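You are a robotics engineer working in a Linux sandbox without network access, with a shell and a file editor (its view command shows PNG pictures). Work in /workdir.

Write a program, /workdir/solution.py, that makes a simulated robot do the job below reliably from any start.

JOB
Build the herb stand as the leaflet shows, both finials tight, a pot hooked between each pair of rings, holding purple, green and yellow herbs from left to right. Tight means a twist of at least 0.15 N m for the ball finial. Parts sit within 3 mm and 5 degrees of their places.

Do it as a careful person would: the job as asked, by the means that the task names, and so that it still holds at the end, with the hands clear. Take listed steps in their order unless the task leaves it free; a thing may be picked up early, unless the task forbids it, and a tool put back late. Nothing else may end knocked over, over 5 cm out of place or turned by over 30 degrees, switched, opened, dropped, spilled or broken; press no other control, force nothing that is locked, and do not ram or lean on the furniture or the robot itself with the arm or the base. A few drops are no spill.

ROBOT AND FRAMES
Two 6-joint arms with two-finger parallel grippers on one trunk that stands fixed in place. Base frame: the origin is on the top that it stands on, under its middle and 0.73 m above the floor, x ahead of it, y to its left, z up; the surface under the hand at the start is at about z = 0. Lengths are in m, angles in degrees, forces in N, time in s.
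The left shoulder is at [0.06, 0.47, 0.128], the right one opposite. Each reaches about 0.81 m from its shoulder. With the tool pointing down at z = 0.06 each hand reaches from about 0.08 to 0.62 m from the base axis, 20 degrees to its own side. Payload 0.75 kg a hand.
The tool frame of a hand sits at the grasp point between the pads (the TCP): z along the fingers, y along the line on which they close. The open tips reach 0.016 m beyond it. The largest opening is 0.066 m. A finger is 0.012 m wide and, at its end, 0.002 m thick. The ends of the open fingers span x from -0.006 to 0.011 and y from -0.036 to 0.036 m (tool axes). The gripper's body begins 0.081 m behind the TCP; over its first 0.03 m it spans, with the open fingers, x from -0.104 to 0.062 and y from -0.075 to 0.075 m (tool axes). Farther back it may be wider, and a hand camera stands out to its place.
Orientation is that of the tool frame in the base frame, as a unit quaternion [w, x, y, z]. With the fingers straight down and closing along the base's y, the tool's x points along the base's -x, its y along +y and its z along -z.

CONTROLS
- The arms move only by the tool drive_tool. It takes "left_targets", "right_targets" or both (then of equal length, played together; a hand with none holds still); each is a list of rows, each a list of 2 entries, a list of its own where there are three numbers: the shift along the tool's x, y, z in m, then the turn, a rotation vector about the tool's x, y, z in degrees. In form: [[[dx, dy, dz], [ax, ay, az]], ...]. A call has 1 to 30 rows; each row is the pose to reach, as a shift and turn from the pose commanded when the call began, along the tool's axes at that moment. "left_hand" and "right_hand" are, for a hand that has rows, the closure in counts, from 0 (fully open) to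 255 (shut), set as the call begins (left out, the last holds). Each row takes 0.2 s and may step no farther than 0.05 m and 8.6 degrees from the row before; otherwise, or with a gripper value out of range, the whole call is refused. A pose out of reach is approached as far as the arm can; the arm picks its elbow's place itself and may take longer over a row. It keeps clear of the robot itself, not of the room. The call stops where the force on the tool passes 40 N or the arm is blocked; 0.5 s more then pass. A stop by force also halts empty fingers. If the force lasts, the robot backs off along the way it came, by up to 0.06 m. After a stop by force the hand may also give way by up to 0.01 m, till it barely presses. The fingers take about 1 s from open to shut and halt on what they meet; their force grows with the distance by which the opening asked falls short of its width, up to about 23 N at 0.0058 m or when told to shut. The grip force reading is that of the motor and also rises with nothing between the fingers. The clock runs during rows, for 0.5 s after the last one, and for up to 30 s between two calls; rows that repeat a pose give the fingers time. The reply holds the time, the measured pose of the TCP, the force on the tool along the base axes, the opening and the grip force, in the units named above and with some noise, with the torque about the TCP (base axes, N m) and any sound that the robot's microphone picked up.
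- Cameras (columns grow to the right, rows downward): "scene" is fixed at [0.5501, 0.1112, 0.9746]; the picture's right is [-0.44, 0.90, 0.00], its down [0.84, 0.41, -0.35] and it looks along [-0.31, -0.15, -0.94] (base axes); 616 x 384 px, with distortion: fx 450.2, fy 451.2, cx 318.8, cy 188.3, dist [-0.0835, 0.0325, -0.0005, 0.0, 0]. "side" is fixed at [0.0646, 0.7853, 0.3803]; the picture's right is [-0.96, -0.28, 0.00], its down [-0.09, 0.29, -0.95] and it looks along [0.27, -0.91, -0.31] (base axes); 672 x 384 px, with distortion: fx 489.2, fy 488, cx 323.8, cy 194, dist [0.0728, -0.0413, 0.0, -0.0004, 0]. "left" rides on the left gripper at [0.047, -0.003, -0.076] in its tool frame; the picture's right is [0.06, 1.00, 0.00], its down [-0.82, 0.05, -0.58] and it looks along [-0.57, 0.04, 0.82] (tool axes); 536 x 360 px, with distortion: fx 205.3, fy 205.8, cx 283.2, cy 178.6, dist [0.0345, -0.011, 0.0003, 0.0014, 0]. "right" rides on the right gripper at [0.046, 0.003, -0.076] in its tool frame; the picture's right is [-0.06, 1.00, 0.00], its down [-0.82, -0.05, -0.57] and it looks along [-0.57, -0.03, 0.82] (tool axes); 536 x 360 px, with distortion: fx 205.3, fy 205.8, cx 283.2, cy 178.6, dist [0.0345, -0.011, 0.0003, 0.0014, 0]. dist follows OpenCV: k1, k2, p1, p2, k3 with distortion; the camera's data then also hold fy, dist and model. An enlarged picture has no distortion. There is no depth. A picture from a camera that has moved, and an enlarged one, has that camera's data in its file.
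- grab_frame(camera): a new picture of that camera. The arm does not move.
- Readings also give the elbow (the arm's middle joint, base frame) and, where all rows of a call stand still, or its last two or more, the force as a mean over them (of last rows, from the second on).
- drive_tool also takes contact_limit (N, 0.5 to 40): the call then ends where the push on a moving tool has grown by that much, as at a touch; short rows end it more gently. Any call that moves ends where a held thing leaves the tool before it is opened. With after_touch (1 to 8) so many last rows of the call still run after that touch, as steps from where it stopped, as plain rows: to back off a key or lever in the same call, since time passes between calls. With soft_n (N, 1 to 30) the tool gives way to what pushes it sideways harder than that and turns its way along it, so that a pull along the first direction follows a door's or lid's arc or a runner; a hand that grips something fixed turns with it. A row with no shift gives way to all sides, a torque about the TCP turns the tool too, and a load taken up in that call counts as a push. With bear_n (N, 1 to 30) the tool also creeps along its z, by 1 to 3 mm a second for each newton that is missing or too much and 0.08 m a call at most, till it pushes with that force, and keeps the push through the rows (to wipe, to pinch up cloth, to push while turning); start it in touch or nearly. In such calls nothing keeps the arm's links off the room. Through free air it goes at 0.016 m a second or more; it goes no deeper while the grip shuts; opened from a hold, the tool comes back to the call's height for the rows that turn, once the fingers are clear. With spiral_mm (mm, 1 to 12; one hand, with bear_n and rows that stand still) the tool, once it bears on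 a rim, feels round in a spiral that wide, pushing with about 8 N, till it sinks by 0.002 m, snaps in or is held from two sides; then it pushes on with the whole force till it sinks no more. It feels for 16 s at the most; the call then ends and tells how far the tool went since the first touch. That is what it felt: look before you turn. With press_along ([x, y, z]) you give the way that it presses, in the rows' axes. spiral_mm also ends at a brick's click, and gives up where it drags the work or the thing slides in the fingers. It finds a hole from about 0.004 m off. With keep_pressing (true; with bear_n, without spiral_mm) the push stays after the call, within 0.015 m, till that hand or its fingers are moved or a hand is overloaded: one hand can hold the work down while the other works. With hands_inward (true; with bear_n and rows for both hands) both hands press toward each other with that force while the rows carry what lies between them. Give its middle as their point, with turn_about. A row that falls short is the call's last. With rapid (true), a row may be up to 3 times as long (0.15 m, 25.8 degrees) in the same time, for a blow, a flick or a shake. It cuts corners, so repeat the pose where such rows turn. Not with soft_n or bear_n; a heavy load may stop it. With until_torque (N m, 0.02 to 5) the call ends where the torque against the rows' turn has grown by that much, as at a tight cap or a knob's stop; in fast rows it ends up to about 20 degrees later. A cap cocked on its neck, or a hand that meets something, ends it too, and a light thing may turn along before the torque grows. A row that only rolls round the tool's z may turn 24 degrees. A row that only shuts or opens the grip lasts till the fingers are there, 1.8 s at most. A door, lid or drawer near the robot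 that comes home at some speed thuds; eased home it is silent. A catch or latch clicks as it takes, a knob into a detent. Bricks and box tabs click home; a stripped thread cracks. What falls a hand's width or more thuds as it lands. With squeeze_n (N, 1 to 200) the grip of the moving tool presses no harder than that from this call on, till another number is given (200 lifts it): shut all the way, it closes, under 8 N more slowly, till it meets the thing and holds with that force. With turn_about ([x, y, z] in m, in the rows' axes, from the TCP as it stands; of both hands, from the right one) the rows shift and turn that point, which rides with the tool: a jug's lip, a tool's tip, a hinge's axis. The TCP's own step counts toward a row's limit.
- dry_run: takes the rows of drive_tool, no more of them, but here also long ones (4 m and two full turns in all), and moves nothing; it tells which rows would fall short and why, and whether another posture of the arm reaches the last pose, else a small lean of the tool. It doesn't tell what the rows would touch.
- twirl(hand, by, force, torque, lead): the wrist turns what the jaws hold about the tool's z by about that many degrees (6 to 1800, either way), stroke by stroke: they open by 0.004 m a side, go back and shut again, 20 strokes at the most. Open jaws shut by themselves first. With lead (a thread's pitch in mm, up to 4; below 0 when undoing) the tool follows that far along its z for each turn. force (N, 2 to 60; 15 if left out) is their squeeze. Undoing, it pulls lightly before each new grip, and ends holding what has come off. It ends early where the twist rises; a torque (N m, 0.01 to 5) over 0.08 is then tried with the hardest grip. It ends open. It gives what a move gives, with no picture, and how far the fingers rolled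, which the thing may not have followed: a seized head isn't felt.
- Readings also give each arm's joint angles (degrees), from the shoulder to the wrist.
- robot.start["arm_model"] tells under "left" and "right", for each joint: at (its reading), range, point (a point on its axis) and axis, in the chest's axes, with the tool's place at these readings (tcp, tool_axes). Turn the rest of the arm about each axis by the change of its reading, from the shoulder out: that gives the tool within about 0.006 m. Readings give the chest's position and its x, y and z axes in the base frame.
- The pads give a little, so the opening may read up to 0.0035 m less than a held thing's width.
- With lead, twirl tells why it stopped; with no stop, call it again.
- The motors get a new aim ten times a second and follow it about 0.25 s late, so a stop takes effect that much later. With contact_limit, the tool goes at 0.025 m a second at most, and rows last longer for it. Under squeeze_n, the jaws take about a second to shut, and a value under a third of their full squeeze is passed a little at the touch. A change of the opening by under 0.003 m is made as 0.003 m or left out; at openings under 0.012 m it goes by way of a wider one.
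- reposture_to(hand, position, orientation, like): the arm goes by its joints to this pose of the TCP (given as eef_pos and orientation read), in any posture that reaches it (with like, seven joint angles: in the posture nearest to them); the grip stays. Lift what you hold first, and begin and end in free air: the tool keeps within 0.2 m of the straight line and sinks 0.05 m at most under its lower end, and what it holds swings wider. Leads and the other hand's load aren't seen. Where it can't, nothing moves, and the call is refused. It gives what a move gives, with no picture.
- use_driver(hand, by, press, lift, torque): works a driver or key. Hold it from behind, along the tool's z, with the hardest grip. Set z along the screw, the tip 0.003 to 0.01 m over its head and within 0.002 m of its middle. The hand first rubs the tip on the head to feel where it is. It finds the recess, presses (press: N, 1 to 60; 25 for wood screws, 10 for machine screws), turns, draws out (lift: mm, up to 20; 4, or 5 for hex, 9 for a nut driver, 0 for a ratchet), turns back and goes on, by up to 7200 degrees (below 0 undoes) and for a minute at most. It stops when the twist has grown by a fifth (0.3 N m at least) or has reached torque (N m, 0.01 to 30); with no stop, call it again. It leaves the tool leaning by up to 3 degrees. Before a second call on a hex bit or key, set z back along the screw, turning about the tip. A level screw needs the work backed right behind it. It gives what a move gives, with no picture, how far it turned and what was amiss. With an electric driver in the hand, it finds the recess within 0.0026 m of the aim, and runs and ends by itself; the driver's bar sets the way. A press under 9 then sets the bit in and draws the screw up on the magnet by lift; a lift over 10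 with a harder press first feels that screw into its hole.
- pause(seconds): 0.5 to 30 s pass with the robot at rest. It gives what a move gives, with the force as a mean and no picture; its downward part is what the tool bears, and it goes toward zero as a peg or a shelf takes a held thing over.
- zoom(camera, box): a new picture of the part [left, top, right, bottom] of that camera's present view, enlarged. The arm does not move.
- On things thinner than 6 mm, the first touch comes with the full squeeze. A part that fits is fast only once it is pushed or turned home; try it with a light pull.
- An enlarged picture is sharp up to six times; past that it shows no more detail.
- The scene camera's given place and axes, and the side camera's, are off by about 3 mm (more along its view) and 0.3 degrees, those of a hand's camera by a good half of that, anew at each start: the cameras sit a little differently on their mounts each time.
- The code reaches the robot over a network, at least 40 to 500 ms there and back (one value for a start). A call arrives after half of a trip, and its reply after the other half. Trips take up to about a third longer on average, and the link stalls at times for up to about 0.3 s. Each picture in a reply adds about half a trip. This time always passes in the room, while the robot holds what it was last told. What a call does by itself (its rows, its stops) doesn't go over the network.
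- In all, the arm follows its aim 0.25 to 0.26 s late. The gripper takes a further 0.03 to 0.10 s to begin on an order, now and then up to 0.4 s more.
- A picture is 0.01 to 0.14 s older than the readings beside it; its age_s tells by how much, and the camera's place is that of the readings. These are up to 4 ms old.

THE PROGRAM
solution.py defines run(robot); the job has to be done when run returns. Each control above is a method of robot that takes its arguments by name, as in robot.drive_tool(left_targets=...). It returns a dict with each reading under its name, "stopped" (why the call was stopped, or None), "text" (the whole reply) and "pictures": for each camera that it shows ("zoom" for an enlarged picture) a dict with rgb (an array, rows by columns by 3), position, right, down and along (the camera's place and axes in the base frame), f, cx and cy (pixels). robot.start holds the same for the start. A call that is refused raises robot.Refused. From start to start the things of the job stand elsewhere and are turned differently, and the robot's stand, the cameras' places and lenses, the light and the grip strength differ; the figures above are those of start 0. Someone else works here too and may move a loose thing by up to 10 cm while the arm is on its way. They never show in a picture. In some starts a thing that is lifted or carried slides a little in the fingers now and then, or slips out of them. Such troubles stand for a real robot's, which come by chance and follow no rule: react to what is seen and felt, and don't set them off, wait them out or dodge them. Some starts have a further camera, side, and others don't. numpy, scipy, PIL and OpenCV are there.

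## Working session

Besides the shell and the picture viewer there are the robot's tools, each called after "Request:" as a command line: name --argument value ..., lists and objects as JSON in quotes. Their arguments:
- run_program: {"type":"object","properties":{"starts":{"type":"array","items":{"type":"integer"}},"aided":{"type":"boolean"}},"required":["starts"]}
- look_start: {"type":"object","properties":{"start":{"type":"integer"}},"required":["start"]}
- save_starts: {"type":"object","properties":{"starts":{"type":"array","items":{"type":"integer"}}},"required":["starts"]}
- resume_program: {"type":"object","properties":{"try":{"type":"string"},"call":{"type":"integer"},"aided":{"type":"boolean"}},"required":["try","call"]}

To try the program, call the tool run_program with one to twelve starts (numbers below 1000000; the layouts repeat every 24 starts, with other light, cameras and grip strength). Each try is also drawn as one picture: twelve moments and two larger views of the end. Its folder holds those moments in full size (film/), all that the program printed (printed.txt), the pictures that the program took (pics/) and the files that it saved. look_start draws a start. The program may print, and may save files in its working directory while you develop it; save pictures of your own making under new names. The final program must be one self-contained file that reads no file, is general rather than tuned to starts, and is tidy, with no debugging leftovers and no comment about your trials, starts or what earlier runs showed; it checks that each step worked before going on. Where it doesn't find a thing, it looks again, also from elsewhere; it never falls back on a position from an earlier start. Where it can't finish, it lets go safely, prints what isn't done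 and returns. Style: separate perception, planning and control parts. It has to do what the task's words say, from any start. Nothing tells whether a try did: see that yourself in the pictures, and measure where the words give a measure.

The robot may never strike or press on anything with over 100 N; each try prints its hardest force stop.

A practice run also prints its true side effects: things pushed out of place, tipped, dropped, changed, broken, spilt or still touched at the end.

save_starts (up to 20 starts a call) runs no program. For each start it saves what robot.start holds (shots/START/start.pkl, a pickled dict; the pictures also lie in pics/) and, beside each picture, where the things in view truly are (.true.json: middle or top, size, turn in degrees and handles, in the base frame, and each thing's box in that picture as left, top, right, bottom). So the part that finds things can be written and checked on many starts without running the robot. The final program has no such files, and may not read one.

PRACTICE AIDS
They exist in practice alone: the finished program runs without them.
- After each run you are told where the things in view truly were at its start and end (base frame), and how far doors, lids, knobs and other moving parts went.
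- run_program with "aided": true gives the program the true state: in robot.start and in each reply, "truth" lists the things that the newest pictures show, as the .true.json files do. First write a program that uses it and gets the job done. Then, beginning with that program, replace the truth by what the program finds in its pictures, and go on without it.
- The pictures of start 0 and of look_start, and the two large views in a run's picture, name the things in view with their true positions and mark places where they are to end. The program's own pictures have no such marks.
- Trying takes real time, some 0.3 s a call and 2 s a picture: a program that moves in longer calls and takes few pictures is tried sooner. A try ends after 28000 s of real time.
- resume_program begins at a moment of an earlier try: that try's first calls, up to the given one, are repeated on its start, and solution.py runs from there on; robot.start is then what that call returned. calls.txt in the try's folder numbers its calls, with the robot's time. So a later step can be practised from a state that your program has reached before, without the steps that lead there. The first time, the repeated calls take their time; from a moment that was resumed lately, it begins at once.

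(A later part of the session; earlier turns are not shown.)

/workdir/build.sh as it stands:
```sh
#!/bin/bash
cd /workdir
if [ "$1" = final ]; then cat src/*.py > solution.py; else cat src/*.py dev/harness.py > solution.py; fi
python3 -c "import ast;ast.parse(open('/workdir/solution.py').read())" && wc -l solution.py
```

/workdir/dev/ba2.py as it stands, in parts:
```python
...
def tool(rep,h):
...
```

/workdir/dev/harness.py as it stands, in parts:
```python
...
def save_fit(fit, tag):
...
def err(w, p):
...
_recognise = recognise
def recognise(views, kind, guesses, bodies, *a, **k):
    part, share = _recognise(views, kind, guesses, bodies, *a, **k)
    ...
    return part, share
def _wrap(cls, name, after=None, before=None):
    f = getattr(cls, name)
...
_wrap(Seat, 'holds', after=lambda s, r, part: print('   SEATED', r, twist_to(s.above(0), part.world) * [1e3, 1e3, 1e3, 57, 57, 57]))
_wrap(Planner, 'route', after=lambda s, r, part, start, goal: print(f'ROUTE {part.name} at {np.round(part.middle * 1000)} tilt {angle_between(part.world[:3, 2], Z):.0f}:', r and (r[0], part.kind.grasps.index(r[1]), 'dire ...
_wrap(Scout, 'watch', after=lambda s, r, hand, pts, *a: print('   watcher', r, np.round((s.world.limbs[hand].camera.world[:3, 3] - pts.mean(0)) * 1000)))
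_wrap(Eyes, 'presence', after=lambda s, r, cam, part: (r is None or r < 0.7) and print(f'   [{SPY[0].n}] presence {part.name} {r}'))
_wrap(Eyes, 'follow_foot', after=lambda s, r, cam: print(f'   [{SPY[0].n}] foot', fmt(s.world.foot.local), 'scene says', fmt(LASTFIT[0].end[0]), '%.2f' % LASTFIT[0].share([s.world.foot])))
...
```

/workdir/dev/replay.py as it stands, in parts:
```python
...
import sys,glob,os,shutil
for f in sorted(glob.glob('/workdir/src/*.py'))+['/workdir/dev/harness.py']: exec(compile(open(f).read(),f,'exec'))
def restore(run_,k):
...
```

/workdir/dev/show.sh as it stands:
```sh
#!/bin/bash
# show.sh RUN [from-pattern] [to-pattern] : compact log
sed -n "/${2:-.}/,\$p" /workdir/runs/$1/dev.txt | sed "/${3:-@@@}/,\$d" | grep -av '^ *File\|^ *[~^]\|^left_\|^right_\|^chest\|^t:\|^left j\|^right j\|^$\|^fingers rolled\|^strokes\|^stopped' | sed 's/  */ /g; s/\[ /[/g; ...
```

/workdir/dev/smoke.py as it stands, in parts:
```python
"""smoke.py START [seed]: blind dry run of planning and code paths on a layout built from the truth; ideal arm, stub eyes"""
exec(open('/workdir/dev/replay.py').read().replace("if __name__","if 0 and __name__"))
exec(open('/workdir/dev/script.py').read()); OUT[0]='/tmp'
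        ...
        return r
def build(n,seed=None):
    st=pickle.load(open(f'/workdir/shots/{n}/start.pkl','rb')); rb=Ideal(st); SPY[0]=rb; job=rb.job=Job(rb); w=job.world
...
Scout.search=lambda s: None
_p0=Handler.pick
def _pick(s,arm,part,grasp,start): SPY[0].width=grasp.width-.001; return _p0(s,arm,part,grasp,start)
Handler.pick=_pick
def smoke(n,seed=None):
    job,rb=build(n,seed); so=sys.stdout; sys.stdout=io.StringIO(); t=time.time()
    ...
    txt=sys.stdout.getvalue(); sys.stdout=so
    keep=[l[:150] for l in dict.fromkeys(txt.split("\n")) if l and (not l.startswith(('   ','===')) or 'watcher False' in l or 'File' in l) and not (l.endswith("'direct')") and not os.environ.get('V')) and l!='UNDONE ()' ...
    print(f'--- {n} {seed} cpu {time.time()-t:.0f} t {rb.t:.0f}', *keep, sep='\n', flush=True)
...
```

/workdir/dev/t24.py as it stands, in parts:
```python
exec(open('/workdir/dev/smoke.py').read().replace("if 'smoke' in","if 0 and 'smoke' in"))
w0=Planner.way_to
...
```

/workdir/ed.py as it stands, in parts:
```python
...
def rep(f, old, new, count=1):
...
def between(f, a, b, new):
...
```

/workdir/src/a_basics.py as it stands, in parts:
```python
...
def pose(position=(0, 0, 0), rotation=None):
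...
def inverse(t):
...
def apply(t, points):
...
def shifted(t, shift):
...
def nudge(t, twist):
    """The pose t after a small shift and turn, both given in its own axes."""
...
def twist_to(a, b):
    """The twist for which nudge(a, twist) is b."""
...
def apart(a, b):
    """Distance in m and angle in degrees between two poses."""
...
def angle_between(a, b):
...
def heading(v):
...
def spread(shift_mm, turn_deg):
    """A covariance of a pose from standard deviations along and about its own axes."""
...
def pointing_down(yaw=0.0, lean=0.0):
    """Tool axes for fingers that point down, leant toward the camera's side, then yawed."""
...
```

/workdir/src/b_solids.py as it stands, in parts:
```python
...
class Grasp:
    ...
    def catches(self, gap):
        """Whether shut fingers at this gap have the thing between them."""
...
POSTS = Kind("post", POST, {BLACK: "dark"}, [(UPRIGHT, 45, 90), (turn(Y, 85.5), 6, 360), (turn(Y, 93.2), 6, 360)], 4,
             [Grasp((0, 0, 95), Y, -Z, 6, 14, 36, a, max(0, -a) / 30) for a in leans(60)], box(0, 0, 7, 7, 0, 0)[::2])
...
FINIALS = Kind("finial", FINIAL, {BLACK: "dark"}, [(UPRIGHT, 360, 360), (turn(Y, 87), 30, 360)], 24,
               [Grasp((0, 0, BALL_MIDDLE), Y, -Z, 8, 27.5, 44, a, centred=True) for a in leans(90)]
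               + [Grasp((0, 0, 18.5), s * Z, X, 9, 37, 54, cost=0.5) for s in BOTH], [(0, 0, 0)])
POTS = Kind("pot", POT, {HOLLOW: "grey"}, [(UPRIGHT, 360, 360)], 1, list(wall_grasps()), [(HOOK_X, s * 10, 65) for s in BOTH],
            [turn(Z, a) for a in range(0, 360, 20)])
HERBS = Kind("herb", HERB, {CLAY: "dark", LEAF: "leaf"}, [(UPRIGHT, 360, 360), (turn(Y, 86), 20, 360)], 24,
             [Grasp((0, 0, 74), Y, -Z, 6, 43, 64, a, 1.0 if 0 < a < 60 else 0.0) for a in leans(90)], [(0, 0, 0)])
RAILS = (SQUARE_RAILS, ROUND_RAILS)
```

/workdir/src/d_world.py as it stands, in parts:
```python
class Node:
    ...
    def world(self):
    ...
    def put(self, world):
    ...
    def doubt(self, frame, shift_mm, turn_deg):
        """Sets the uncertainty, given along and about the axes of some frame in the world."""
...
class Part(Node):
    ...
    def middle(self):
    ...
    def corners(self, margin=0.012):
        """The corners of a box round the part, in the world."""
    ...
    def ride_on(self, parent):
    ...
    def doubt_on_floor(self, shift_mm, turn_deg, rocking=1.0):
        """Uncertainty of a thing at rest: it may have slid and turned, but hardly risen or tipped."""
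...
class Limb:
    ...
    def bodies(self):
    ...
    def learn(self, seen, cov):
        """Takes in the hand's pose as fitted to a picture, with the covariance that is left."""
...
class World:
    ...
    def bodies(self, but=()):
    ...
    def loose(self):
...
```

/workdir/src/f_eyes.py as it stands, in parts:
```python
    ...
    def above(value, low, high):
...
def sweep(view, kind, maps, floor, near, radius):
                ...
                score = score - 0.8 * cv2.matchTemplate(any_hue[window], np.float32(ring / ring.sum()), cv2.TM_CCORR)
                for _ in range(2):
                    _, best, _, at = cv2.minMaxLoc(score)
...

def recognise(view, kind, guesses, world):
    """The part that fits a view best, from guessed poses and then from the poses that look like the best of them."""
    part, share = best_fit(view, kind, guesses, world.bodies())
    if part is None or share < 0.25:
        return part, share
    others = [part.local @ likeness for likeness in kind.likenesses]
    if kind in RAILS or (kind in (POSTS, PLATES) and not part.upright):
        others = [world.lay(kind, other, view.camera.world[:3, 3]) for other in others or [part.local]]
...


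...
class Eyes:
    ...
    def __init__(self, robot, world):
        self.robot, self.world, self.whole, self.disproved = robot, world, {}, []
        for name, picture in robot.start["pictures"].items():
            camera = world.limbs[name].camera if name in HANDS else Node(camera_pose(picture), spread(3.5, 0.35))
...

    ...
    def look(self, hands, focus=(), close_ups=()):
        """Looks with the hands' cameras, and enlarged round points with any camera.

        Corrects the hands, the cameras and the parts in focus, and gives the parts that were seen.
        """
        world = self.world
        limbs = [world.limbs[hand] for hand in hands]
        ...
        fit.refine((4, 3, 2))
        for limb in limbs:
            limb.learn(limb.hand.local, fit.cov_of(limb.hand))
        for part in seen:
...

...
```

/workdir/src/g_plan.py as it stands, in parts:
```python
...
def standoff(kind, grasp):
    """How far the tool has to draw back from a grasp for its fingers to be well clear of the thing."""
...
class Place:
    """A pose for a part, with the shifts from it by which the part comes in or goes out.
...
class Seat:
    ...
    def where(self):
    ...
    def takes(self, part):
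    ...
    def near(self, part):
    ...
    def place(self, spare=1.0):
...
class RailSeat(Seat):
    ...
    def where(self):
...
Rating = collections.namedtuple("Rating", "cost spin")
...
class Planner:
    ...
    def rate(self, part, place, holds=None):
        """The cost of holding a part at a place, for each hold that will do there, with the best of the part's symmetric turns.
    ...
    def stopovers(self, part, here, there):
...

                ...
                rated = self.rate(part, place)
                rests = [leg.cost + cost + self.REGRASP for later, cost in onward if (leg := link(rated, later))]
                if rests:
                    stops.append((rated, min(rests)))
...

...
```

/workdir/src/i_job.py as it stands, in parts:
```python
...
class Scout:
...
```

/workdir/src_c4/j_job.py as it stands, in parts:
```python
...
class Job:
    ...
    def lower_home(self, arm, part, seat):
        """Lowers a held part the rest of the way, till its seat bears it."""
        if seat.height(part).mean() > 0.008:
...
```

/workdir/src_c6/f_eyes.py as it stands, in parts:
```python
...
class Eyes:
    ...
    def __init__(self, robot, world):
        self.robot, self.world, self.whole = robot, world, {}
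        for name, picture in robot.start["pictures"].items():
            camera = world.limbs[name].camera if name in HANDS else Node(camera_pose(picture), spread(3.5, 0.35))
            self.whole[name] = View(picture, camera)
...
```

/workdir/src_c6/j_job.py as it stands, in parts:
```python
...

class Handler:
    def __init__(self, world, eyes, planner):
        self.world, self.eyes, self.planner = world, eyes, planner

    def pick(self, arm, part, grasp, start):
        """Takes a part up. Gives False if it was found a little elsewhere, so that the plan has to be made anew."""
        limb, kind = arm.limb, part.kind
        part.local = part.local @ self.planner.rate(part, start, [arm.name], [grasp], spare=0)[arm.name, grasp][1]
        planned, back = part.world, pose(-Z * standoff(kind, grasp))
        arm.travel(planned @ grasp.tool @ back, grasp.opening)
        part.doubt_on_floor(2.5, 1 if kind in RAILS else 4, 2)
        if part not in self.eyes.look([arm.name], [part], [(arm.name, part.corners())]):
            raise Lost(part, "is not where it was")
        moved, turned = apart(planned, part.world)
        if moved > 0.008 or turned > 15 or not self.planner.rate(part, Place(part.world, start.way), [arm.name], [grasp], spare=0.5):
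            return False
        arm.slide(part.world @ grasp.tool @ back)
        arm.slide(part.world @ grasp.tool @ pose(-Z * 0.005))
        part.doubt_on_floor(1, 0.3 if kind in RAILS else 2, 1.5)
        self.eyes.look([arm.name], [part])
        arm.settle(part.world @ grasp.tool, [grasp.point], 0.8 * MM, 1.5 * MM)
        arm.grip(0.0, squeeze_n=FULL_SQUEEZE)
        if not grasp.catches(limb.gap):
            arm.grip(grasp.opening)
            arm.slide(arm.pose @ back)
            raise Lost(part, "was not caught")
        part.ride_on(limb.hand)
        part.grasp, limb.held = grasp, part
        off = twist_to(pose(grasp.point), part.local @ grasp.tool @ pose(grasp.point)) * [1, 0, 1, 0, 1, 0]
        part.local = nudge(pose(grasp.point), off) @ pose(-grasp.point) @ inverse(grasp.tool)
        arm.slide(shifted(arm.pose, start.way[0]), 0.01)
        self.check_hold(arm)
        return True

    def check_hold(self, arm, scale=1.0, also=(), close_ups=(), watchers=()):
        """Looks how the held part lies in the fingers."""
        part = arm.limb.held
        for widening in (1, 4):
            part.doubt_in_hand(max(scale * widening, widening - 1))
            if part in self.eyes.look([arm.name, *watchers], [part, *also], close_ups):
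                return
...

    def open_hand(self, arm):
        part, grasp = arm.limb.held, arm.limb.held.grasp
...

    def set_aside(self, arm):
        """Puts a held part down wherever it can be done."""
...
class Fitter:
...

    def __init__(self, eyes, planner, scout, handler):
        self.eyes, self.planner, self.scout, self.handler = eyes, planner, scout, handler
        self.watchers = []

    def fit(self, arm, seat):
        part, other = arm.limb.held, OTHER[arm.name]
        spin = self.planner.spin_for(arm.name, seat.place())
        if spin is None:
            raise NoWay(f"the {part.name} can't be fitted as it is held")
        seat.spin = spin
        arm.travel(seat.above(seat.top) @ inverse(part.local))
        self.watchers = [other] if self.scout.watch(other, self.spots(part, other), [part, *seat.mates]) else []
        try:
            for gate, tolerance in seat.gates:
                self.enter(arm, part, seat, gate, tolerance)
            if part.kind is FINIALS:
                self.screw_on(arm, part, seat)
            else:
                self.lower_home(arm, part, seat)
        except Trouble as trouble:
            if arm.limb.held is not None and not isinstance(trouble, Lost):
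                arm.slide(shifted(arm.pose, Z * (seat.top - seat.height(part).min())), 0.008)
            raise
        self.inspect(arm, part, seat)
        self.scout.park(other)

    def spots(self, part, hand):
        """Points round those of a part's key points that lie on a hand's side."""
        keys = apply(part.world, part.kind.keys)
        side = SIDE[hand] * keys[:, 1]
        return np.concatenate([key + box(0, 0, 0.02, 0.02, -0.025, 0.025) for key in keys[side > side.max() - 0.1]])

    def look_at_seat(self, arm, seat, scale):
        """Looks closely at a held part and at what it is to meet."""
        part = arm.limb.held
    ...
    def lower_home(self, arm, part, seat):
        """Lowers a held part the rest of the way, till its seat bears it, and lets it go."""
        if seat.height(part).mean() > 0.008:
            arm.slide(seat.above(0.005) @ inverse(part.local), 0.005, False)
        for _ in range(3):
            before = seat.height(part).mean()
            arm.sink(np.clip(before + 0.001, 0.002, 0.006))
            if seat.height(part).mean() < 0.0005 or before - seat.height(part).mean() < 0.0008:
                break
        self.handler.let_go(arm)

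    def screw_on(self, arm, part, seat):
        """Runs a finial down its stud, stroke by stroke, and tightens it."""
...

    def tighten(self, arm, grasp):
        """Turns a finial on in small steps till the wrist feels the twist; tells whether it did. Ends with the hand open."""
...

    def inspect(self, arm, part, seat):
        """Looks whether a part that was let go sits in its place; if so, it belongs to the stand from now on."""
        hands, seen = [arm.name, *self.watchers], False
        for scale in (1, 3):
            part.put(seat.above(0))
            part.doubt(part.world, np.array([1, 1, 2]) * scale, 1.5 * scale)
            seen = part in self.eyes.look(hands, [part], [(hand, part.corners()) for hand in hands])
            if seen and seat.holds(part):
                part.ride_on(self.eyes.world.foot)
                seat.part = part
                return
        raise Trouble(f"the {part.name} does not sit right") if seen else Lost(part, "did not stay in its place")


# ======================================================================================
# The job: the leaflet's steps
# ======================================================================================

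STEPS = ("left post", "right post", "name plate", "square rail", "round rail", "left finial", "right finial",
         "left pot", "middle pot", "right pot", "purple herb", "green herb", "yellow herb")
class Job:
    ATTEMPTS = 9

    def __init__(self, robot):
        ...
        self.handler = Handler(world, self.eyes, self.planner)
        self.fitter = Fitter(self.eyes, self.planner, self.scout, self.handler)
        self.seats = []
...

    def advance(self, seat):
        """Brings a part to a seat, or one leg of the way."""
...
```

```bash
cd /workdir && cat > /tmp/e3.py <<'E'
import sys; sys.path.insert(0,'/workdir')
from ed import *
between('j','class Handler:','    def check_hold(','''class Handler:
    def __init__(self, world, eyes, planner):
        self.world, self.eyes, self.planner = world, eyes, planner

    def reach(self, arm, part, grasp, start):
        """Brings the open hand round a part. Gives False if the part was found a little elsewhere, so that the plan has to be made anew."""
        kind, hold = part.kind, (arm.name, grasp)
        part.local = part.local @ self.planner.spin_for(part, start, hold)
        planned, back = part.world, pose(-Z * standoff(kind, grasp))
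        arm.travel(planned @ grasp.tool @ back, grasp.opening)
        part.doubt_on_floor(2.5, 1 if kind in RAILS else 4, 2)
        if part not in self.eyes.look([arm.name], [part], [(arm.name, part.corners())]):
            raise Lost(part, "is not where it was")
        moved, turned = apart(planned, part.world)
        if moved > 0.008 or turned > 15 or not self.planner.rate(part, Place(part.world, start.way, start.spare - 0.5), [hold]):
            return False
        arm.slide(part.world @ grasp.tool @ back)
        arm.slide(part.world @ grasp.tool @ pose(-Z * 0.005))
        part.doubt_on_floor(1, 0.3 if kind in RAILS else 2, 1.5)
        self.eyes.look([arm.name], [part])
        arm.settle(part.world @ grasp.tool, [grasp.point], 0.8 * MM, 1.5 * MM)
        return True

    def seize(self, arm, part, grasp):
        """Shuts the hand on a part; if it isn't between the fingers, opens and draws back. Tells whether it was."""
        arm.grip(0.0, squeeze_n=FULL_SQUEEZE)
        if grasp.catches(arm.limb.gap):
            return True
        self.draw_back(arm, part, grasp)
        return False

    def carry(self, arm, part, grasp):
        """Lets a part ride on the hand that has shut on it; the pads have squared it and put it in their middle."""
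        part.ride_on(arm.limb.hand)
        part.grasp, arm.limb.held = grasp, part
        off = twist_to(pose(grasp.point), part.local @ grasp.tool @ pose(grasp.point)) * [1, 0, 1, 0, 1, 0]
        part.local = nudge(pose(grasp.point), off) @ pose(-grasp.point) @ inverse(grasp.tool)

    def pick(self, arm, part, grasp, start):
        """Takes a part up; gives False if the plan has to be made anew."""
        if not self.reach(arm, part, grasp, start):
            return False
        if not self.seize(arm, part, grasp):
            raise Lost(part, "was not caught")
        self.carry(arm, part, grasp)
        arm.slide(shifted(arm.pose, start.way[0]), 0.01)
        self.check_hold(arm)
        return True

''')
between('j','    def open_hand(','    def set_aside(','''    def open_hand(self, arm, grasp):
        part, arm.limb.held = arm.limb.held, None
        if part is not None:
            part.ride_on(None)
            part.grasp = None
        arm.grip(grasp.opening)

    def draw_back(self, arm, part, grasp):
        """Lets go and takes the fingers clear of the part."""
        self.open_hand(arm, grasp)
        arm.slide(arm.pose @ pose(-Z * standoff(part.kind, grasp)))

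    def turned_to_suit(self, arm, place):
        """The pose at a place for the part that a hand holds."""
        part = arm.limb.held
        spin = self.planner.spin_for(part, place, (arm.name, part.grasp))
        if spin is None:
            raise NoWay(f"the {arm.name} arm can't bring the {part.name} there as it is held")
        return place.at @ spin

    def put_down(self, arm, place):
        part, at = arm.limb.held, self.turned_to_suit(arm, place)
        arm.travel(shifted(at, Z * 0.014) @ inverse(part.local))
        with contextlib.suppress(Unseen):
            self.check_hold(arm)
        arm.settle(shifted(at, Z * 0.005) @ inverse(part.local), [part.grasp.point], 2 * MM, 2 * MM)
        arm.sink(part.world[2, 3] - at[2, 3] + 0.001)
        self.draw_back(arm, part, part.grasp)
        part.put(at)
        part.doubt_on_floor(2, 4, 2)
        if part not in self.eyes.look([arm.name], [part]):
            raise Lost(part, "did not stay where it was put")

    def hand_over(self, giver, taker, place, grasp):
        """Passes a part from one hand to the other in the air."""
        part = giver.limb.held
        giver.travel(self.turned_to_suit(giver, place) @ inverse(part.local))
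        self.check_hold(giver)
        spin = self.planner.spin_for(part, Place(part.world, spare=0, slope=90), (taker.name, grasp))
        if spin is None:
            raise NoWay(f"the {taker.name} arm can't take the {part.name} over")
        part.local = part.local @ spin
        taker.travel(part.world @ grasp.tool @ pose(-Z * 0.11), grasp.opening)
        for back in (standoff(part.kind, grasp), 0.005):
            taker.slide(part.world @ grasp.tool @ pose(-Z * back))
            self.check_hold(giver, watchers=[taker.name])
        taker.settle(part.world @ grasp.tool, [grasp.point], 0.8 * MM, 1.5 * MM)
        if not self.seize(taker, part, grasp):
            taker.slide(taker.pose @ pose(-Z * 0.07))
            raise Trouble(f"the {taker.name} hand did not catch the {part.name}")
        self.open_hand(giver, part.grasp)
        self.carry(taker, part, grasp)
        giver.slide(giver.pose @ pose(-Z * 0.11))
        self.check_hold(taker)

''')
rep('j','''    def __init__(self, eyes, planner, scout, handler):
        self.eyes, self.planner, self.scout, self.handler = eyes, planner, scout, handler
''','''    def __init__(self, eyes, scout, handler):
        self.eyes, self.scout, self.handler = eyes, scout, handler
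''')
between('j','    def fit(self, arm, seat):','    def spots(','''    def fit(self, arm, seat):
        part, grasp, other = arm.limb.held, arm.limb.held.grasp, OTHER[arm.name]
        seat.spin = inverse(seat.where()) @ self.handler.turned_to_suit(arm, seat.place())
        arm.travel(seat.above(seat.top) @ inverse(part.local))
        self.watchers = [other] if self.scout.watch(other, self.spots(part, other), [part, *seat.mates]) else []
        try:
            for gate, tolerance in seat.gates:
                self.enter(arm, part, seat, gate, tolerance)
            if part.kind is FINIALS:
                self.screw_on(arm, part, grasp, seat)
            else:
                self.lower_home(arm, part, seat)
        except Lost as loss:
            print(f"{seat.name}: {loss}")
        except Trouble:
            if arm.limb.held is not None:
                arm.slide(shifted(arm.pose, Z * (seat.top - seat.height(part).min())), 0.008)
            raise
        self.handler.draw_back(arm, part, grasp)
        self.inspect(arm, part, seat)
        self.scout.park(other)

    def screw_on_anew(self, arm, part, grasp, seat):
        """Goes on with a finial that stands on its stud."""
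        if self.handler.reach(arm, part, grasp, seat.place()):
            self.screw_on(arm, part, grasp, seat)
            self.handler.draw_back(arm, part, grasp)
            self.inspect(arm, part, seat)

''')
rep('j','''till its seat bears it, and lets it go."""''','''till its seat bears it."""''')
between('j','''        self.handler.let_go(arm)

    def screw_on(''','    def tighten(','''
    def screw_on(self, arm, part, grasp, seat):
        """Runs a finial down its stud, stroke by stroke, and tightens it. One that binds too early is turned back for a new start."""
        self.handler.open_hand(arm, grasp)
        self.scout.park(OTHER[arm.name])
        self.watchers, jams, bound, sunk = [], 0, False, 0.0
        for stroke in range(20):
            arm.roll((self.SWING if jams > 1 else -self.SWING) - arm.rolled)
            self.centre_over(arm, part, grasp, sunk)
            part.tight = bound and not jams and self.tighten(arm, grasp)
            if part.tight:
                return
            arm.grip(0.0, squeeze_n=self.RUNNING_SQUEEZE)
            if not grasp.catches(arm.limb.gap):
                raise Lost(part, "has come off its stud")
            if jams > 1:
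                arm.roll(-self.SWING - arm.rolled)
            height, before = seat.height(part).max(), arm.rolled
            if stroke >= 3 and height > 0.006:
                arm.sink(0.0015)
            bound = arm.roll(self.SWING - before, until_torque=self.BINDING_TWIST)
            sunk = self.THREAD_PITCH * (arm.rolled - before) / 360
            arm.grip(grasp.opening)
            part.put(seat.above(max(height - sunk, 0)))
            jams = jams + 1 if bound and height > 0.004 else 0
        raise Trouble(f"the {part.name} would not tighten")

    def centre_over(self, arm, part, grasp, sunk):
        """Follows a finial down its stud with the open hand, and keeps the hand on its axis."""
        arm.sink(max(sunk, 0.0001))
        part.doubt(part.world, (0.5, 0.5, 1.5), 0.5)
        if part not in self.eyes.look([arm.name], [part]):
            raise Lost(part, "is not to be seen on its stud")
        goal = pose(apply(part.world, grasp.tool[:3, 3]), pointing_down(heading(-arm.pose[:3, 0])))
        across, up = arm.miss(goal, [grasp.point])
        if across > 0.0012 or up > 0.003 or angle_between(arm.pose[:3, 2], -Z) > 2:
            arm.settle(goal, [grasp.point], 0.7 * MM, 1.5 * MM)

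''')
between('j','    def inspect(','# =====','''    def inspect(self, arm, part, seat):
        """Looks whether a part that was let go sits in its place; if so, it belongs to the stand from now on."""
        hands, sightings = [arm.name, *self.watchers], []
        for height, scale in [(0, 1), (0, 3)] + [(gate - seat.entry, 3) for gate, _ in seat.gates]:
            part.put(seat.above(height))
            part.doubt(part.world, np.array([1, 1, 2]) * scale, 1.5 * scale)
            if part in self.eyes.look(hands, [part], [(hand, part.corners()) for hand in hands]):
                if seat.holds(part):
                    part.ride_on(self.eyes.world.foot)
                    seat.part = part
                    return
                sightings.append((self.eyes.agreement, part.world))
        if not sightings:
            raise Lost(part, "did not stay in its place")
        part.put(max(sightings, key=lambda sighting: sighting[0])[1])
        raise Trouble(f"the {part.name} does not sit right")


''')
rep('f','''        for limb in limbs:
            limb.learn(''','''        self.agreement = fit.share(seen)
        for limb in limbs:
            limb.learn(''')
rep('f','''        self.robot, self.world, self.whole, self.disproved = robot, world, {}, []
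''','''        self.robot, self.world, self.whole = robot, world, {}
        self.disproved, self.agreement = [], 0.0
''')
rep('f','''        Corrects the hands, the cameras and the parts in focus, and gives the parts that were seen.
''','''        Corrects the hands, the cameras and the parts in focus, and gives the parts that were seen.
        The share of their outlines that was found is kept as the agreement.
''')
rep('j','Fitter(self.eyes, self.planner, self.scout, self.handler)','Fitter(self.eyes, self.scout, self.handler)')
rep('j','ATTEMPTS = 9','ATTEMPTS = 16')
between('j','    def advance(','    def build(','''    @contextlib.contextmanager
    def trying(self, hold, place):
        """Tells the planner if something goes wrong with a hold at a place."""
        try:
            yield self.arms[hold[0]]
        except Trouble:
            self.planner.failures.append((hold, place.at))
            raise

    def advance(self, seat):
        """Brings a part to a seat, or one leg of the way."""
        self.scout.review(seat)
        for hand, arm in self.arms.items():
            if (part := arm.limb.held) is not None:
                goal = seat.place()
                leg = seat.takes(part) and self.planner.route(part, {(hand, part.grasp): Rating(0, None)}, goal)
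                return self.follow(leg, seat, goal) if leg else self.handler.set_aside(arm)
        parts = sorted(filter(seat.takes, self.world.loose()), key=lambda part: apart(part.world, seat.where())[0])
        if not parts:
            raise Trouble(f"no {seat.name} is to be found")
        if self.resume(parts[0], seat) or self.fetch(parts, seat, 1.0) or self.fetch(parts, seat, 0.5):
            return None
        for part in parts:
            self.scout.confirm(part)
        if not (self.fetch(parts, seat, 0.5) or self.make_room(parts[0]) or self.fetch(parts, seat, 0.0)):
            raise Trouble(f"no grasp brings a {seat.name} to its place")
        return None

    def resume(self, part, seat):
        """Goes on with a finial that is on its stud already; tells whether there is one."""
        on_stud = part.kind is FINIALS and seat.near(part) and part.upright
        holds = self.planner.rate(part, seat.place()) if on_stud else {}
        if holds:
            hold = min(holds, key=lambda hold: holds[hold].cost)
            with self.trying(hold, seat.place()) as arm:
                self.fitter.screw_on_anew(arm, part, hold[1], seat)
        return bool(holds)

    def fetch(self, parts, seat, spare):
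        """Takes up the first of some parts for which there is a way, and goes its first leg; tells whether there was one."""
        goal = seat.place(spare)
        for part in parts:
            way = goal.way if seat.near(part) else [Z * (0.045 if part.kind is POSTS else 0.03)]
            start = Place(part.world, way, spare)
            if leg := self.planner.route(part, self.planner.rate(part, start), goal):
                with self.trying(leg.hold, start) as arm:
                    picked = self.handler.pick(arm, part, leg.hold[1], start)
                if picked:
                    self.follow(leg, seat, goal)
                return True
        return False

    def follow(self, leg, seat, goal):
        """Brings a held part to the end of a leg."""
        with self.trying(leg.hold, leg.place) as arm:
            if leg.place is goal:
                self.fitter.fit(arm, seat)
            elif leg.taker:
                self.handler.hand_over(arm, self.arms[leg.taker[0]], leg.place, leg.taker[1])
            else:
                self.handler.put_down(arm, leg.place)

    def make_room(self, part):
        """Sets aside a small part that stands close to one that can't be grasped; tells whether there was one."""
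        distances = {other: np.linalg.norm(other.middle - part.middle) for other in self.world.loose() if other is not part}
        for other in sorted(distances, key=distances.get):
            start = Place(other.world, spare=0.5)
            holds = self.planner.rate(other, start) if other.kind in (POTS, HERBS, FINIALS) and distances[other] < 0.12 else {}
            if holds:
                hold = min(holds, key=lambda hold: holds[hold].cost)
                with self.trying(hold, start) as arm:
                    if self.handler.pick(arm, other, hold[1], start):
                        self.handler.set_aside(arm)
                return True
        return False

    def forget(self, part):
        """Gives up a part that is lost, so that it will be looked for."""
        for limb in self.world.limbs.values():
            if limb.held is part:
                limb.held = None
        self.world.parts.remove(part)
        self.eyes.disproved.append(part)
        part.ride_on(None)

    def fill(self, seat):
        self.planner.failures.clear()
        for _ in range(self.ATTEMPTS):
            try:
                self.advance(seat)
            except Trouble as trouble:
                print(f"{seat.name}: {trouble}")
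                if isinstance(trouble, Lost):
                    self.forget(trouble.part)
            if seat.part is not None:
                return
        raise Trouble(f"the {seat.name} could not be fitted")

''')
between('j','        for _ in range(3):\n            try:\n                self.free_hands()','        for _ in range(2):','''        for hand, _ in itertools.product(HANDS, range(3)):
            try:
                if self.arms[hand].limb.held is not None:
                    self.scout.park(OTHER[hand])
                    self.handler.set_aside(self.arms[hand])
            except Lost as loss:
                self.forget(loss.part)
            except Trouble as trouble:
                print(trouble)
''')
rep('j','''        part.ride_on(arm.limb.hand)
        part.grasp, arm.limb.held = grasp, part''','''        part.ride_on(arm.limb.hand)
        part.grasp, part.spotter, arm.limb.held = grasp, None, part''')

H='/workdir/dev/harness.py'
between(H,'def recognise(views','def _wrap(','''def recognise(view, kind, guesses, world):
    part, share = _recognise(view, kind, guesses, world)
    print(f'   [{SPY[0].n}] recognise {kind.name} {share:.2f}', '' if part is None else f'{np.round(part.middle * 1000)} tilt {angle_between(part.world[:3, 2], Z):.0f} head {heading(part.world[:3, 0]):.0f}' + err(world, part))
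    if part is not None:
        cov = part.cov; part.cov = spread(.001, .001); save_fit(Fit([view], world.bodies() + [part], [part], [part]).refine((2,)), 'rec'); part.cov = cov
    return part, share
''')
between(H,"_wrap(Planner, 'route'","_wrap(Scout, 'watch'",'''_wrap(Planner, 'route', after=lambda s, r, part, here, goal: print(f'ROUTE {part.name} {"held" if part.grasp else "at"} {np.round(part.middle * 1000)} tilt {angle_between(part.world[:3, 2], Z):.0f} spare {goal.spare}:', r and (r.hold[0], part.kind.grasps.index(r.hold[1]), round(float(r.cost), 1), 'direct' if r.place is goal else f'{"OVER" if r.taker else "via"} {np.round(r.place.at[:3, 3] * 1000)} tilt {angle_between(r.place.at[:3, 2], Z):.0f}')))
_wrap(Job, 'make_room', before=lambda s, part: print('MAKE ROOM for', part.name))
_wrap(Scout, 'confirm', before=lambda s, part: print('CONFIRM', part.name))
_wrap(Scout, 'search', before=lambda s: SPY[0].n > 60 and print(f'SEARCH [{SPY[0].n}]', {k.name: c for k, c in s.missing().items()}))
''')
rep(H,"(r is None or r < 0.7) and print","(r is None or r < 0.75) and print")
S='/workdir/dev/smoke.py'
between(S,'_p0=Handler.pick','def smoke(','''_p0=Handler.seize
def _pick(s,arm,part,grasp): SPY[0].width=grasp.width-.001; return _p0(s,arm,part,grasp)
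Handler.seize=_pick
''')
rep(S,'''(l.endswith("'direct')") and not''','''(l.endswith("'direct')") and 'spare 1.0' in l and not''')
E
python3 /tmp/e3.py && ./build.sh && export OMP_NUM_THREADS=1 && (V=1 timeout 500 python3 dev/smoke.py 0 > /tmp/s0.txt 2>&1 & timeout 500 python3 dev/smoke.py 2 7 > /tmp/s2.txt 2>&1; wait; cat /tmp/s0.txt /tmp/s2.txt)
```

```text
2529 solution.py
--- 0 None cpu 44 t 787
ROUTE post at [390. 242.  86.] tilt 0 spare 1.0: ('left', 4, 0.1, 'direct')
ROUTE post at [ 390. -208.   86.] tilt 0 spare 1.0: ('right', 4, 0.1, 'direct')
ROUTE name plate at [425.  17.  26.] tilt 0 spare 1.0: ('right', 2, 1.1, 'direct')
ROUTE square rail at [214.  17.  26.] tilt 0 spare 1.0: ('left', 4, 0.7, 'direct')
ROUTE round rail at [156.  17.  24.] tilt 0 spare 1.0: ('left', 32, 0.9, 'direct')
ROUTE finial at [316. 257.  22.] tilt 87 spare 1.0: ('left', 1, 7.8, 'via [342. 467.  13.] tilt 87')
ROUTE finial at [360. 467.  14.] tilt 87 spare 1.0: ('left', 3, 4.4, 'via [190. 117.   8.] tilt 0')
ROUTE finial at [190. 117.  26.] tilt 0 spare 1.0: ('left', 6, 0.0, 'direct')
ROUTE finial at [ 310. -208.   26.] tilt 0 spare 1.0: ('right', 6, 0.6, 'direct')
ROUTE pot at [216. 242.  49.] tilt 0 spare 1.0: ('left', 59, 0.0, 'direct')
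ROUTE pot at [370. 321.  49.] tilt 0 spare 1.0: ('left', 59, 0.0, 'direct')
ROUTE pot at [261. 337.  49.] tilt 0 spare 1.0: ('left', 34, 1.6, 'direct')
ROUTE purple herb at [ 142. -242.   60.] tilt 0 spare 1.0: ('left', 3, 2.6, 'direct')
ROUTE green herb at [ 229. -338.   60.] tilt 0 spare 1.0: ('right', 5, 1.0, 'direct')
ROUTE yellow herb at [ 403. -287.   60.] tilt 0 spare 1.0: ('right', 6, 0.6, 'direct')
--- 2 None cpu 43 t 760
ROUTE finial at [380. 203.  22.] tilt 87 spare 1.0: ('left', 0, 7.7, 'via [ 87. 180.  13.] tilt 87')
ROUTE finial at [100. 167.  14.] tilt 87 spare 1.0: ('left', 3, 4.3, 'via [240. -33.   8.] tilt 0')
--- 7 None cpu 24 t 734
```

```bash
cd /workdir && cat > /tmp/e4.py <<'E'
import sys; sys.path.insert(0,'/workdir')
from ed import *
rep('g','''                rests = [leg.cost + cost + self.REGRASP for later, cost in onward if (leg := link(rated, later))]
''','''                stop = self.REGRASP + 2.5 * abs(place.at[1, 3])
                rests = [stop + leg.cost + cost for later, cost in onward if (leg := link(rated, later))]
''')
rep('j','''            self.screw_on(arm, part, grasp, seat)
            self.handler.draw_back(arm, part, grasp)
''','''            with contextlib.suppress(Lost):
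                self.screw_on(arm, part, grasp, seat)
            self.handler.draw_back(arm, part, grasp)
''')
E
python3 /tmp/e4.py && echo '{"last": 1}' > dev/conf.json && ./build.sh
```

```text
2531 solution.py
```

Request:
run_program --starts '[4,11]' --aided true

```text
start 4: the program ran to its end; ended at 102 s after 96 calls; force stops 0; side effects: none; picture: runs/026_start4/film.png
truly, at the start (base frame, m): name plate middle [0.425, 0.017, 0.026], turned -90.0 degrees; square post middle [0.39, -0.208, 0.086], turned -90.0 degrees; square rail middle [0.214, 0.017, 0.026], turned -90.0 degrees; hanging pot middle [0.376, 0.337, 0.049], turned -90.0 degrees; round rail middle [0.156, 0.017, 0.024], turned -90.0 degrees; purple lavender bunch middle [0.237, -0.28, 0.06], turned 2.0 degrees; yellow camomile bunch middle [0.397, -0.303, 0.06], turned -90.0 degrees; hanging pot middle [0.248, 0.348, 0.049], turned -147.0 degrees; green basil bunch middle [0.329, -0.337, 0.06], turned 9.0 degrees; square post middle [0.39, 0.242, 0.086], turned -90.0 degrees; hanging pot middle [0.216, 0.242, 0.049], turned -90.0 degrees; ball finial middle [0.31, 0.242, 0.027], turned -90.0 degrees; ball finial middle [0.302, -0.207, 0.022], turned 151.0 degrees; herb stand foot middle [0.31, 0.017, 0.032], turned -90.0 degrees; white work board middle [0.29, 0.017, 0.017], turned -90.0 degrees; leaflet middle [0.572, -0.028, 0.133], turned -93.0 degrees
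truly, at the end (base frame, m): name plate middle [0.425, 0.017, 0.026], turned -90.0 degrees; square post middle [0.39, -0.208, 0.086], turned -90.0 degrees; square rail middle [0.214, 0.017, 0.026], turned -90.0 degrees; hanging pot middle [0.376, 0.337, 0.049], turned -90.0 degrees; round rail middle [0.156, 0.017, 0.024], turned -90.0 degrees; purple lavender bunch middle [0.237, -0.28, 0.06], turned 2.0 degrees; yellow camomile bunch middle [0.397, -0.303, 0.06], turned -90.0 degrees; hanging pot middle [0.248, 0.348, 0.049], turned -147.0 degrees; green basil bunch middle [0.329, -0.337, 0.06], turned 9.0 degrees; square post middle [0.335, 0.162, 0.106], turned -90.0 degrees; hanging pot middle [0.216, 0.242, 0.049], turned -90.0 degrees; ball finial middle [0.31, 0.242, 0.027], turned -90.0 degrees; ball finial middle [0.301, -0.209, 0.021], turned -135.0 degrees; herb stand foot middle [0.31, 0.017, 0.032], turned -90.0 degrees; white work board middle [0.29, 0.017, 0.017], turned -90.0 degrees; leaflet middle [0.572, -0.028, 0.133], turned -93.0 degrees

start 11: the program ran to its end; ended at 187 s after 107 calls; force stops 0; side effects: none; picture: runs/026_start11/film.png
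truly, at the start (base frame, m): name plate middle [0.375, 0.017, 0.026], turned -90.0 degrees; square post middle [0.34, -0.208, 0.086], turned -90.0 degrees; square rail middle [0.164, 0.017, 0.026], turned -90.0 degrees; hanging pot middle [0.326, 0.337, 0.049], turned -90.0 degrees; round rail middle [0.106, 0.017, 0.024], turned -90.0 degrees; purple lavender bunch middle [0.254, -0.43, 0.022], turned -159.0 degrees; yellow camomile bunch middle [0.282, -0.284, 0.06], turned 50.0 degrees; hanging pot middle [0.211, 0.337, 0.049], turned -90.0 degrees; green basil bunch middle [0.116, -0.26, 0.06], turned 71.0 degrees; square post middle [0.34, 0.242, 0.086], turned -90.0 degrees; hanging pot middle [0.166, 0.242, 0.049], turned -90.0 degrees; ball finial middle [0.273, 0.25, 0.022], turned 113.0 degrees; ball finial middle [0.26, -0.208, 0.027], turned -90.0 degrees; leaflet middle [0.538, 0.074, 0.133], turned -90.0 degrees; herb stand foot middle [0.26, 0.017, 0.032], turned -90.0 degrees; white work board middle [0.24, 0.017, 0.017], turned -90.0 degrees
truly, at the end (base frame, m): name plate middle [0.375, 0.017, 0.026], turned -90.0 degrees; square post middle [0.34, -0.208, 0.086], turned -90.0 degrees; square rail middle [0.164, 0.017, 0.026], turned -90.0 degrees; hanging pot middle [0.326, 0.337, 0.049], turned -90.0 degrees; round rail middle [0.106, 0.017, 0.024], turned -90.0 degrees; purple lavender bunch middle [0.254, -0.43, 0.022], turned -159.0 degrees; yellow camomile bunch middle [0.282, -0.284, 0.06], turned 50.0 degrees; hanging pot middle [0.211, 0.337, 0.049], turned -90.0 degrees; green basil bunch middle [0.116, -0.26, 0.06], turned 71.0 degrees; square post middle [0.285, 0.162, 0.106], turned -180.0 degrees; hanging pot middle [0.166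, 0.242, 0.049], turned -90.0 degrees; ball finial middle [0.275, 0.251, 0.021], turned 39.0 degrees; ball finial middle [0.26, -0.208, 0.027], turned -90.0 degrees; herb stand foot middle [0.26, 0.017, 0.032], turned -90.0 degrees; white work board middle [0.24, 0.017, 0.017], turned -90.0 degrees; leaflet middle [0.538, 0.074, 0.133], turned -90.0 degrees
```

```bash
cd /workdir && for r in 026_start4 026_start11; do W=130 dev/show.sh $r . "step 1"; tail -1 runs/$r/dev.txt; done
```

```text
 [6] l d9.0/4.92 m 0.92
 [10] l d0.6/0.14 m 0.89
 [11] presence post 0.6976744186046512
 [14] r d9.7/1.28 m 0.91
 [17] r d1.6/0.29 m 0.85
 [20] recognise rrail 0.62 [226. 12. 24.] tilt 50 head -179
 [21] recognise rrail 0.99 [169. 16. 24.] tilt 12 head 0
 [22] recognise sqrail 0.96 [226. 15. 24.] tilt 1 head 0
 [23] recognise pot 0.09 [322. -180. 49.] tilt 0 head 9
 [24] recognise pot 0.14 [609. 181. 41.] tilt 0 head 3
 [25] recognise pot 0.93 [227. 241. 48.] tilt 0 head 0
 [26] recognise pot 0.92 [259. 348. 49.] tilt 1 head -57
 [27] recognise pot 0.13 [251. 261. 49.] tilt 0 head 2
 [28] recognise pot 0.20 [417. 370. 49.] tilt 0 head -1
 [29] recognise pot 0.42 [251. -282. 49.] tilt 1 head 97
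 [30] recognise pot 0.07 [572. 185. 41.] tilt 0 head -11
 [31] recognise herb 0.94 [343. -338. 60.] tilt 0 head 0
 [32] recognise herb 1.00 [251. -281. 60.] tilt 0 head -0
 [33] recognise herb 0.30 [345. -372. 22.] tilt 86 head 120
 [34] recognise herb 0.88 [411. -304. 60.] tilt 0 head -0
 [35] recognise finial 0.80 [322. 242. 26.] tilt 0 head -0
 [36] recognise finial 0.76 [316. -208. 22.] tilt 87 head -30
 [38] recognise pot 0.42 [330. 427. 41.] tilt 1 head -53
 [39] recognise pot 0.73 [385. 337. 49.] tilt 4 head 0
anchor off [13.13 -1.79 -0. ] 0.24946822331999663 leaflet [0.39 0.11]
 post ~ sqpost [-1. 0.3 0.1] yaw tilt 0 0 
 name plate ~ name plate [-0. 0.5 0. ] yaw tilt 0 0 
 post ~ sqpost [1. 0.4 0.1] yaw tilt 0 0 
 rrail ~ rrail [-0.6 0.5 -0.4] yaw 0 tilt 12 11 
 sqrail ~ sqrail [-0.7 0.2 -1.8] yaw 0 tilt 1 0 
 pot ~ hanging pot [-2.1 1. -1.1] yaw 0 tilt 0 0 
 pot ~ hanging pot [-2. 1.4 -0.4] yaw 0 tilt 1 0 
 green herb ~ green basil bunch [0.8 0.4 0.2] yaw tilt 0 0 {'purple': 0.0, 'yellow': 0.01}
 purple herb ~ purple lavender bunch [0.6 0.6 0.2] yaw tilt 0 0 {'purple': 0.8, 'yellow': 0.0}
 yellow herb ~ yellow camomile bunch [0.9 1. 0.3] yaw tilt 0 0 {'purple': 0.0, 'yellow': 0.75}
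 finial ~ ball finial [-1.5 1.3 -0.6] yaw tilt 0 0 
 finial ~ ball finial [0.9 1. -0.5] yaw tilt 87 87 
 pot ~ hanging pot [-4.3 1.6 0.1] yaw 0 tilt 4 0 
calls 96 t 101.9 real 209 {'drive_tool': 89, 'grab_frame': 29, 'zoom': 60}
 [6] l d25.0/2.31 m 0.90
 [10] l d1.4/0.41 m 0.85
 [14] r d20.8/2.43 m 0.94
 [16] r d1.5/0.18 m 0.86
 [19] recognise rrail 0.69 [164. 37. 24.] tilt 87 head -1
 [20] recognise rrail 0.96 [106. 33. 24.] tilt 12 head 180
 [21] recognise rrail 0.44 [164. 136. 26.] tilt 78 head -10
 [22] recognise rrail 0.60 [106. -56. 24.] tilt 7 head 0
 [23] recognise rrail 0.45 [164. -63. 25.] tilt 44 head -178
 [24] recognise rrail 0.40 [106. -110. 24.] tilt 41 head 179
 [25] recognise sqrail 0.97 [164. 33. 25.] tilt 1 head -0
 [26] recognise pot 0.21 [280. -438. 41.] tilt 0 head 4
 [27] recognise pot 0.92 [211. 354. 49.] tilt 0 head -1
 [28] recognise pot 0.93 [326. 354. 49.] tilt 0 head -0
 [29] recognise pot 0.42 [111. -263. 49.] tilt 1 head -124
 [30] recognise pot 0.18 [126. -101. 49.] tilt 0 head 9
 [31] recognise pot 0.12 [134. 153. 49.] tilt 0 head 14
 [32] recognise pot 0.45 [281. -292. 49.] tilt 0 head -97
 [33] recognise pot 0.14 [264. -189. 49.] tilt 0 head -13
 [34] recognise herb 1.00 [116. -244. 60.] tilt 0 head 0
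 [35] recognise herb 0.90 [254. -416. 23.] tilt 86 head -80
 [36] recognise herb 0.88 [283. -271. 60.] tilt 0 head -0
 [37] recognise finial 0.89 [260. -192. 26.] tilt 0 head -0
 [38] recognise finial 0.94 [273. 266. 21.] tilt 87 head -60
 [40] recognise rrail 0.52 [177. 59. 36.] tilt 35 head -0
 [41] recognise rrail 0.98 [103. 33. 24.] tilt 12 head 0
 [42] recognise pot 0.84 [165. 257. 48.] tilt 2 head -0
anchor off [-1.82 16.68 -0. ] -0.04650507942531331 leaflet [0.37 -0.92]
 post ~ sqpost [0.2 -0.1 0.1] yaw tilt 0 0 
 name plate ~ name plate [-0. -0.1 0. ] yaw tilt 0 0 
 post ~ sqpost [-0.2 -0.1 0.1] yaw tilt 0 0 
 sqrail ~ sqrail [1.5 -0.5 -0.8] yaw 0 tilt 1 0 
 pot ~ hanging pot [1.3 0.6 -0.5] yaw -1 tilt 0 0 
 pot ~ hanging pot [1.6 0.6 -0.5] yaw 0 tilt 0 0 
 green herb ~ green basil bunch [2.1 -1.2 0.2] yaw tilt 0 0 {'purple': 0.0, 'yellow': 0.03}
 purple herb ~ purple lavender bunch [1.8 -2.2 1. ] yaw tilt 86 88 {'purple': 0.38, 'yellow': 0.0}
 yellow herb ~ yellow camomile bunch [2.6 -3.4 0.2] yaw tilt 0 0 {'purple': 0.0, 'yellow': 0.75}
 finial ~ ball finial [1.8 -1.1 -0.6] yaw tilt 0 0 
 finial ~ ball finial [2. -0.2 -0.6] yaw tilt 87 87 
 rrail ~ rrail [-0.8 -0.7 0.1] yaw 0 tilt 12 11 
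 pot ~ hanging pot [0.4 -2.1 -1.1] yaw 0 tilt 2 0 
calls 107 t 187.2 real 321 {'drive_tool': 113, 'grab_frame': 31, 'zoom': 111}
```

```bash
cd /workdir && rm -f v/m.png && python3 dev/pic.py 026_start4 v/a.png 1 1.3 1 19 && python3 dev/pic.py 026_start11 v/b.png 1 1.3 1 18 && python3 dev/pic.py 026_start11 v/c.png 1 1.3 1 20 && python3 mont.py v/m.png 2 1 v/a.png v/b.png v/c.png
```

```text
(no output)
```

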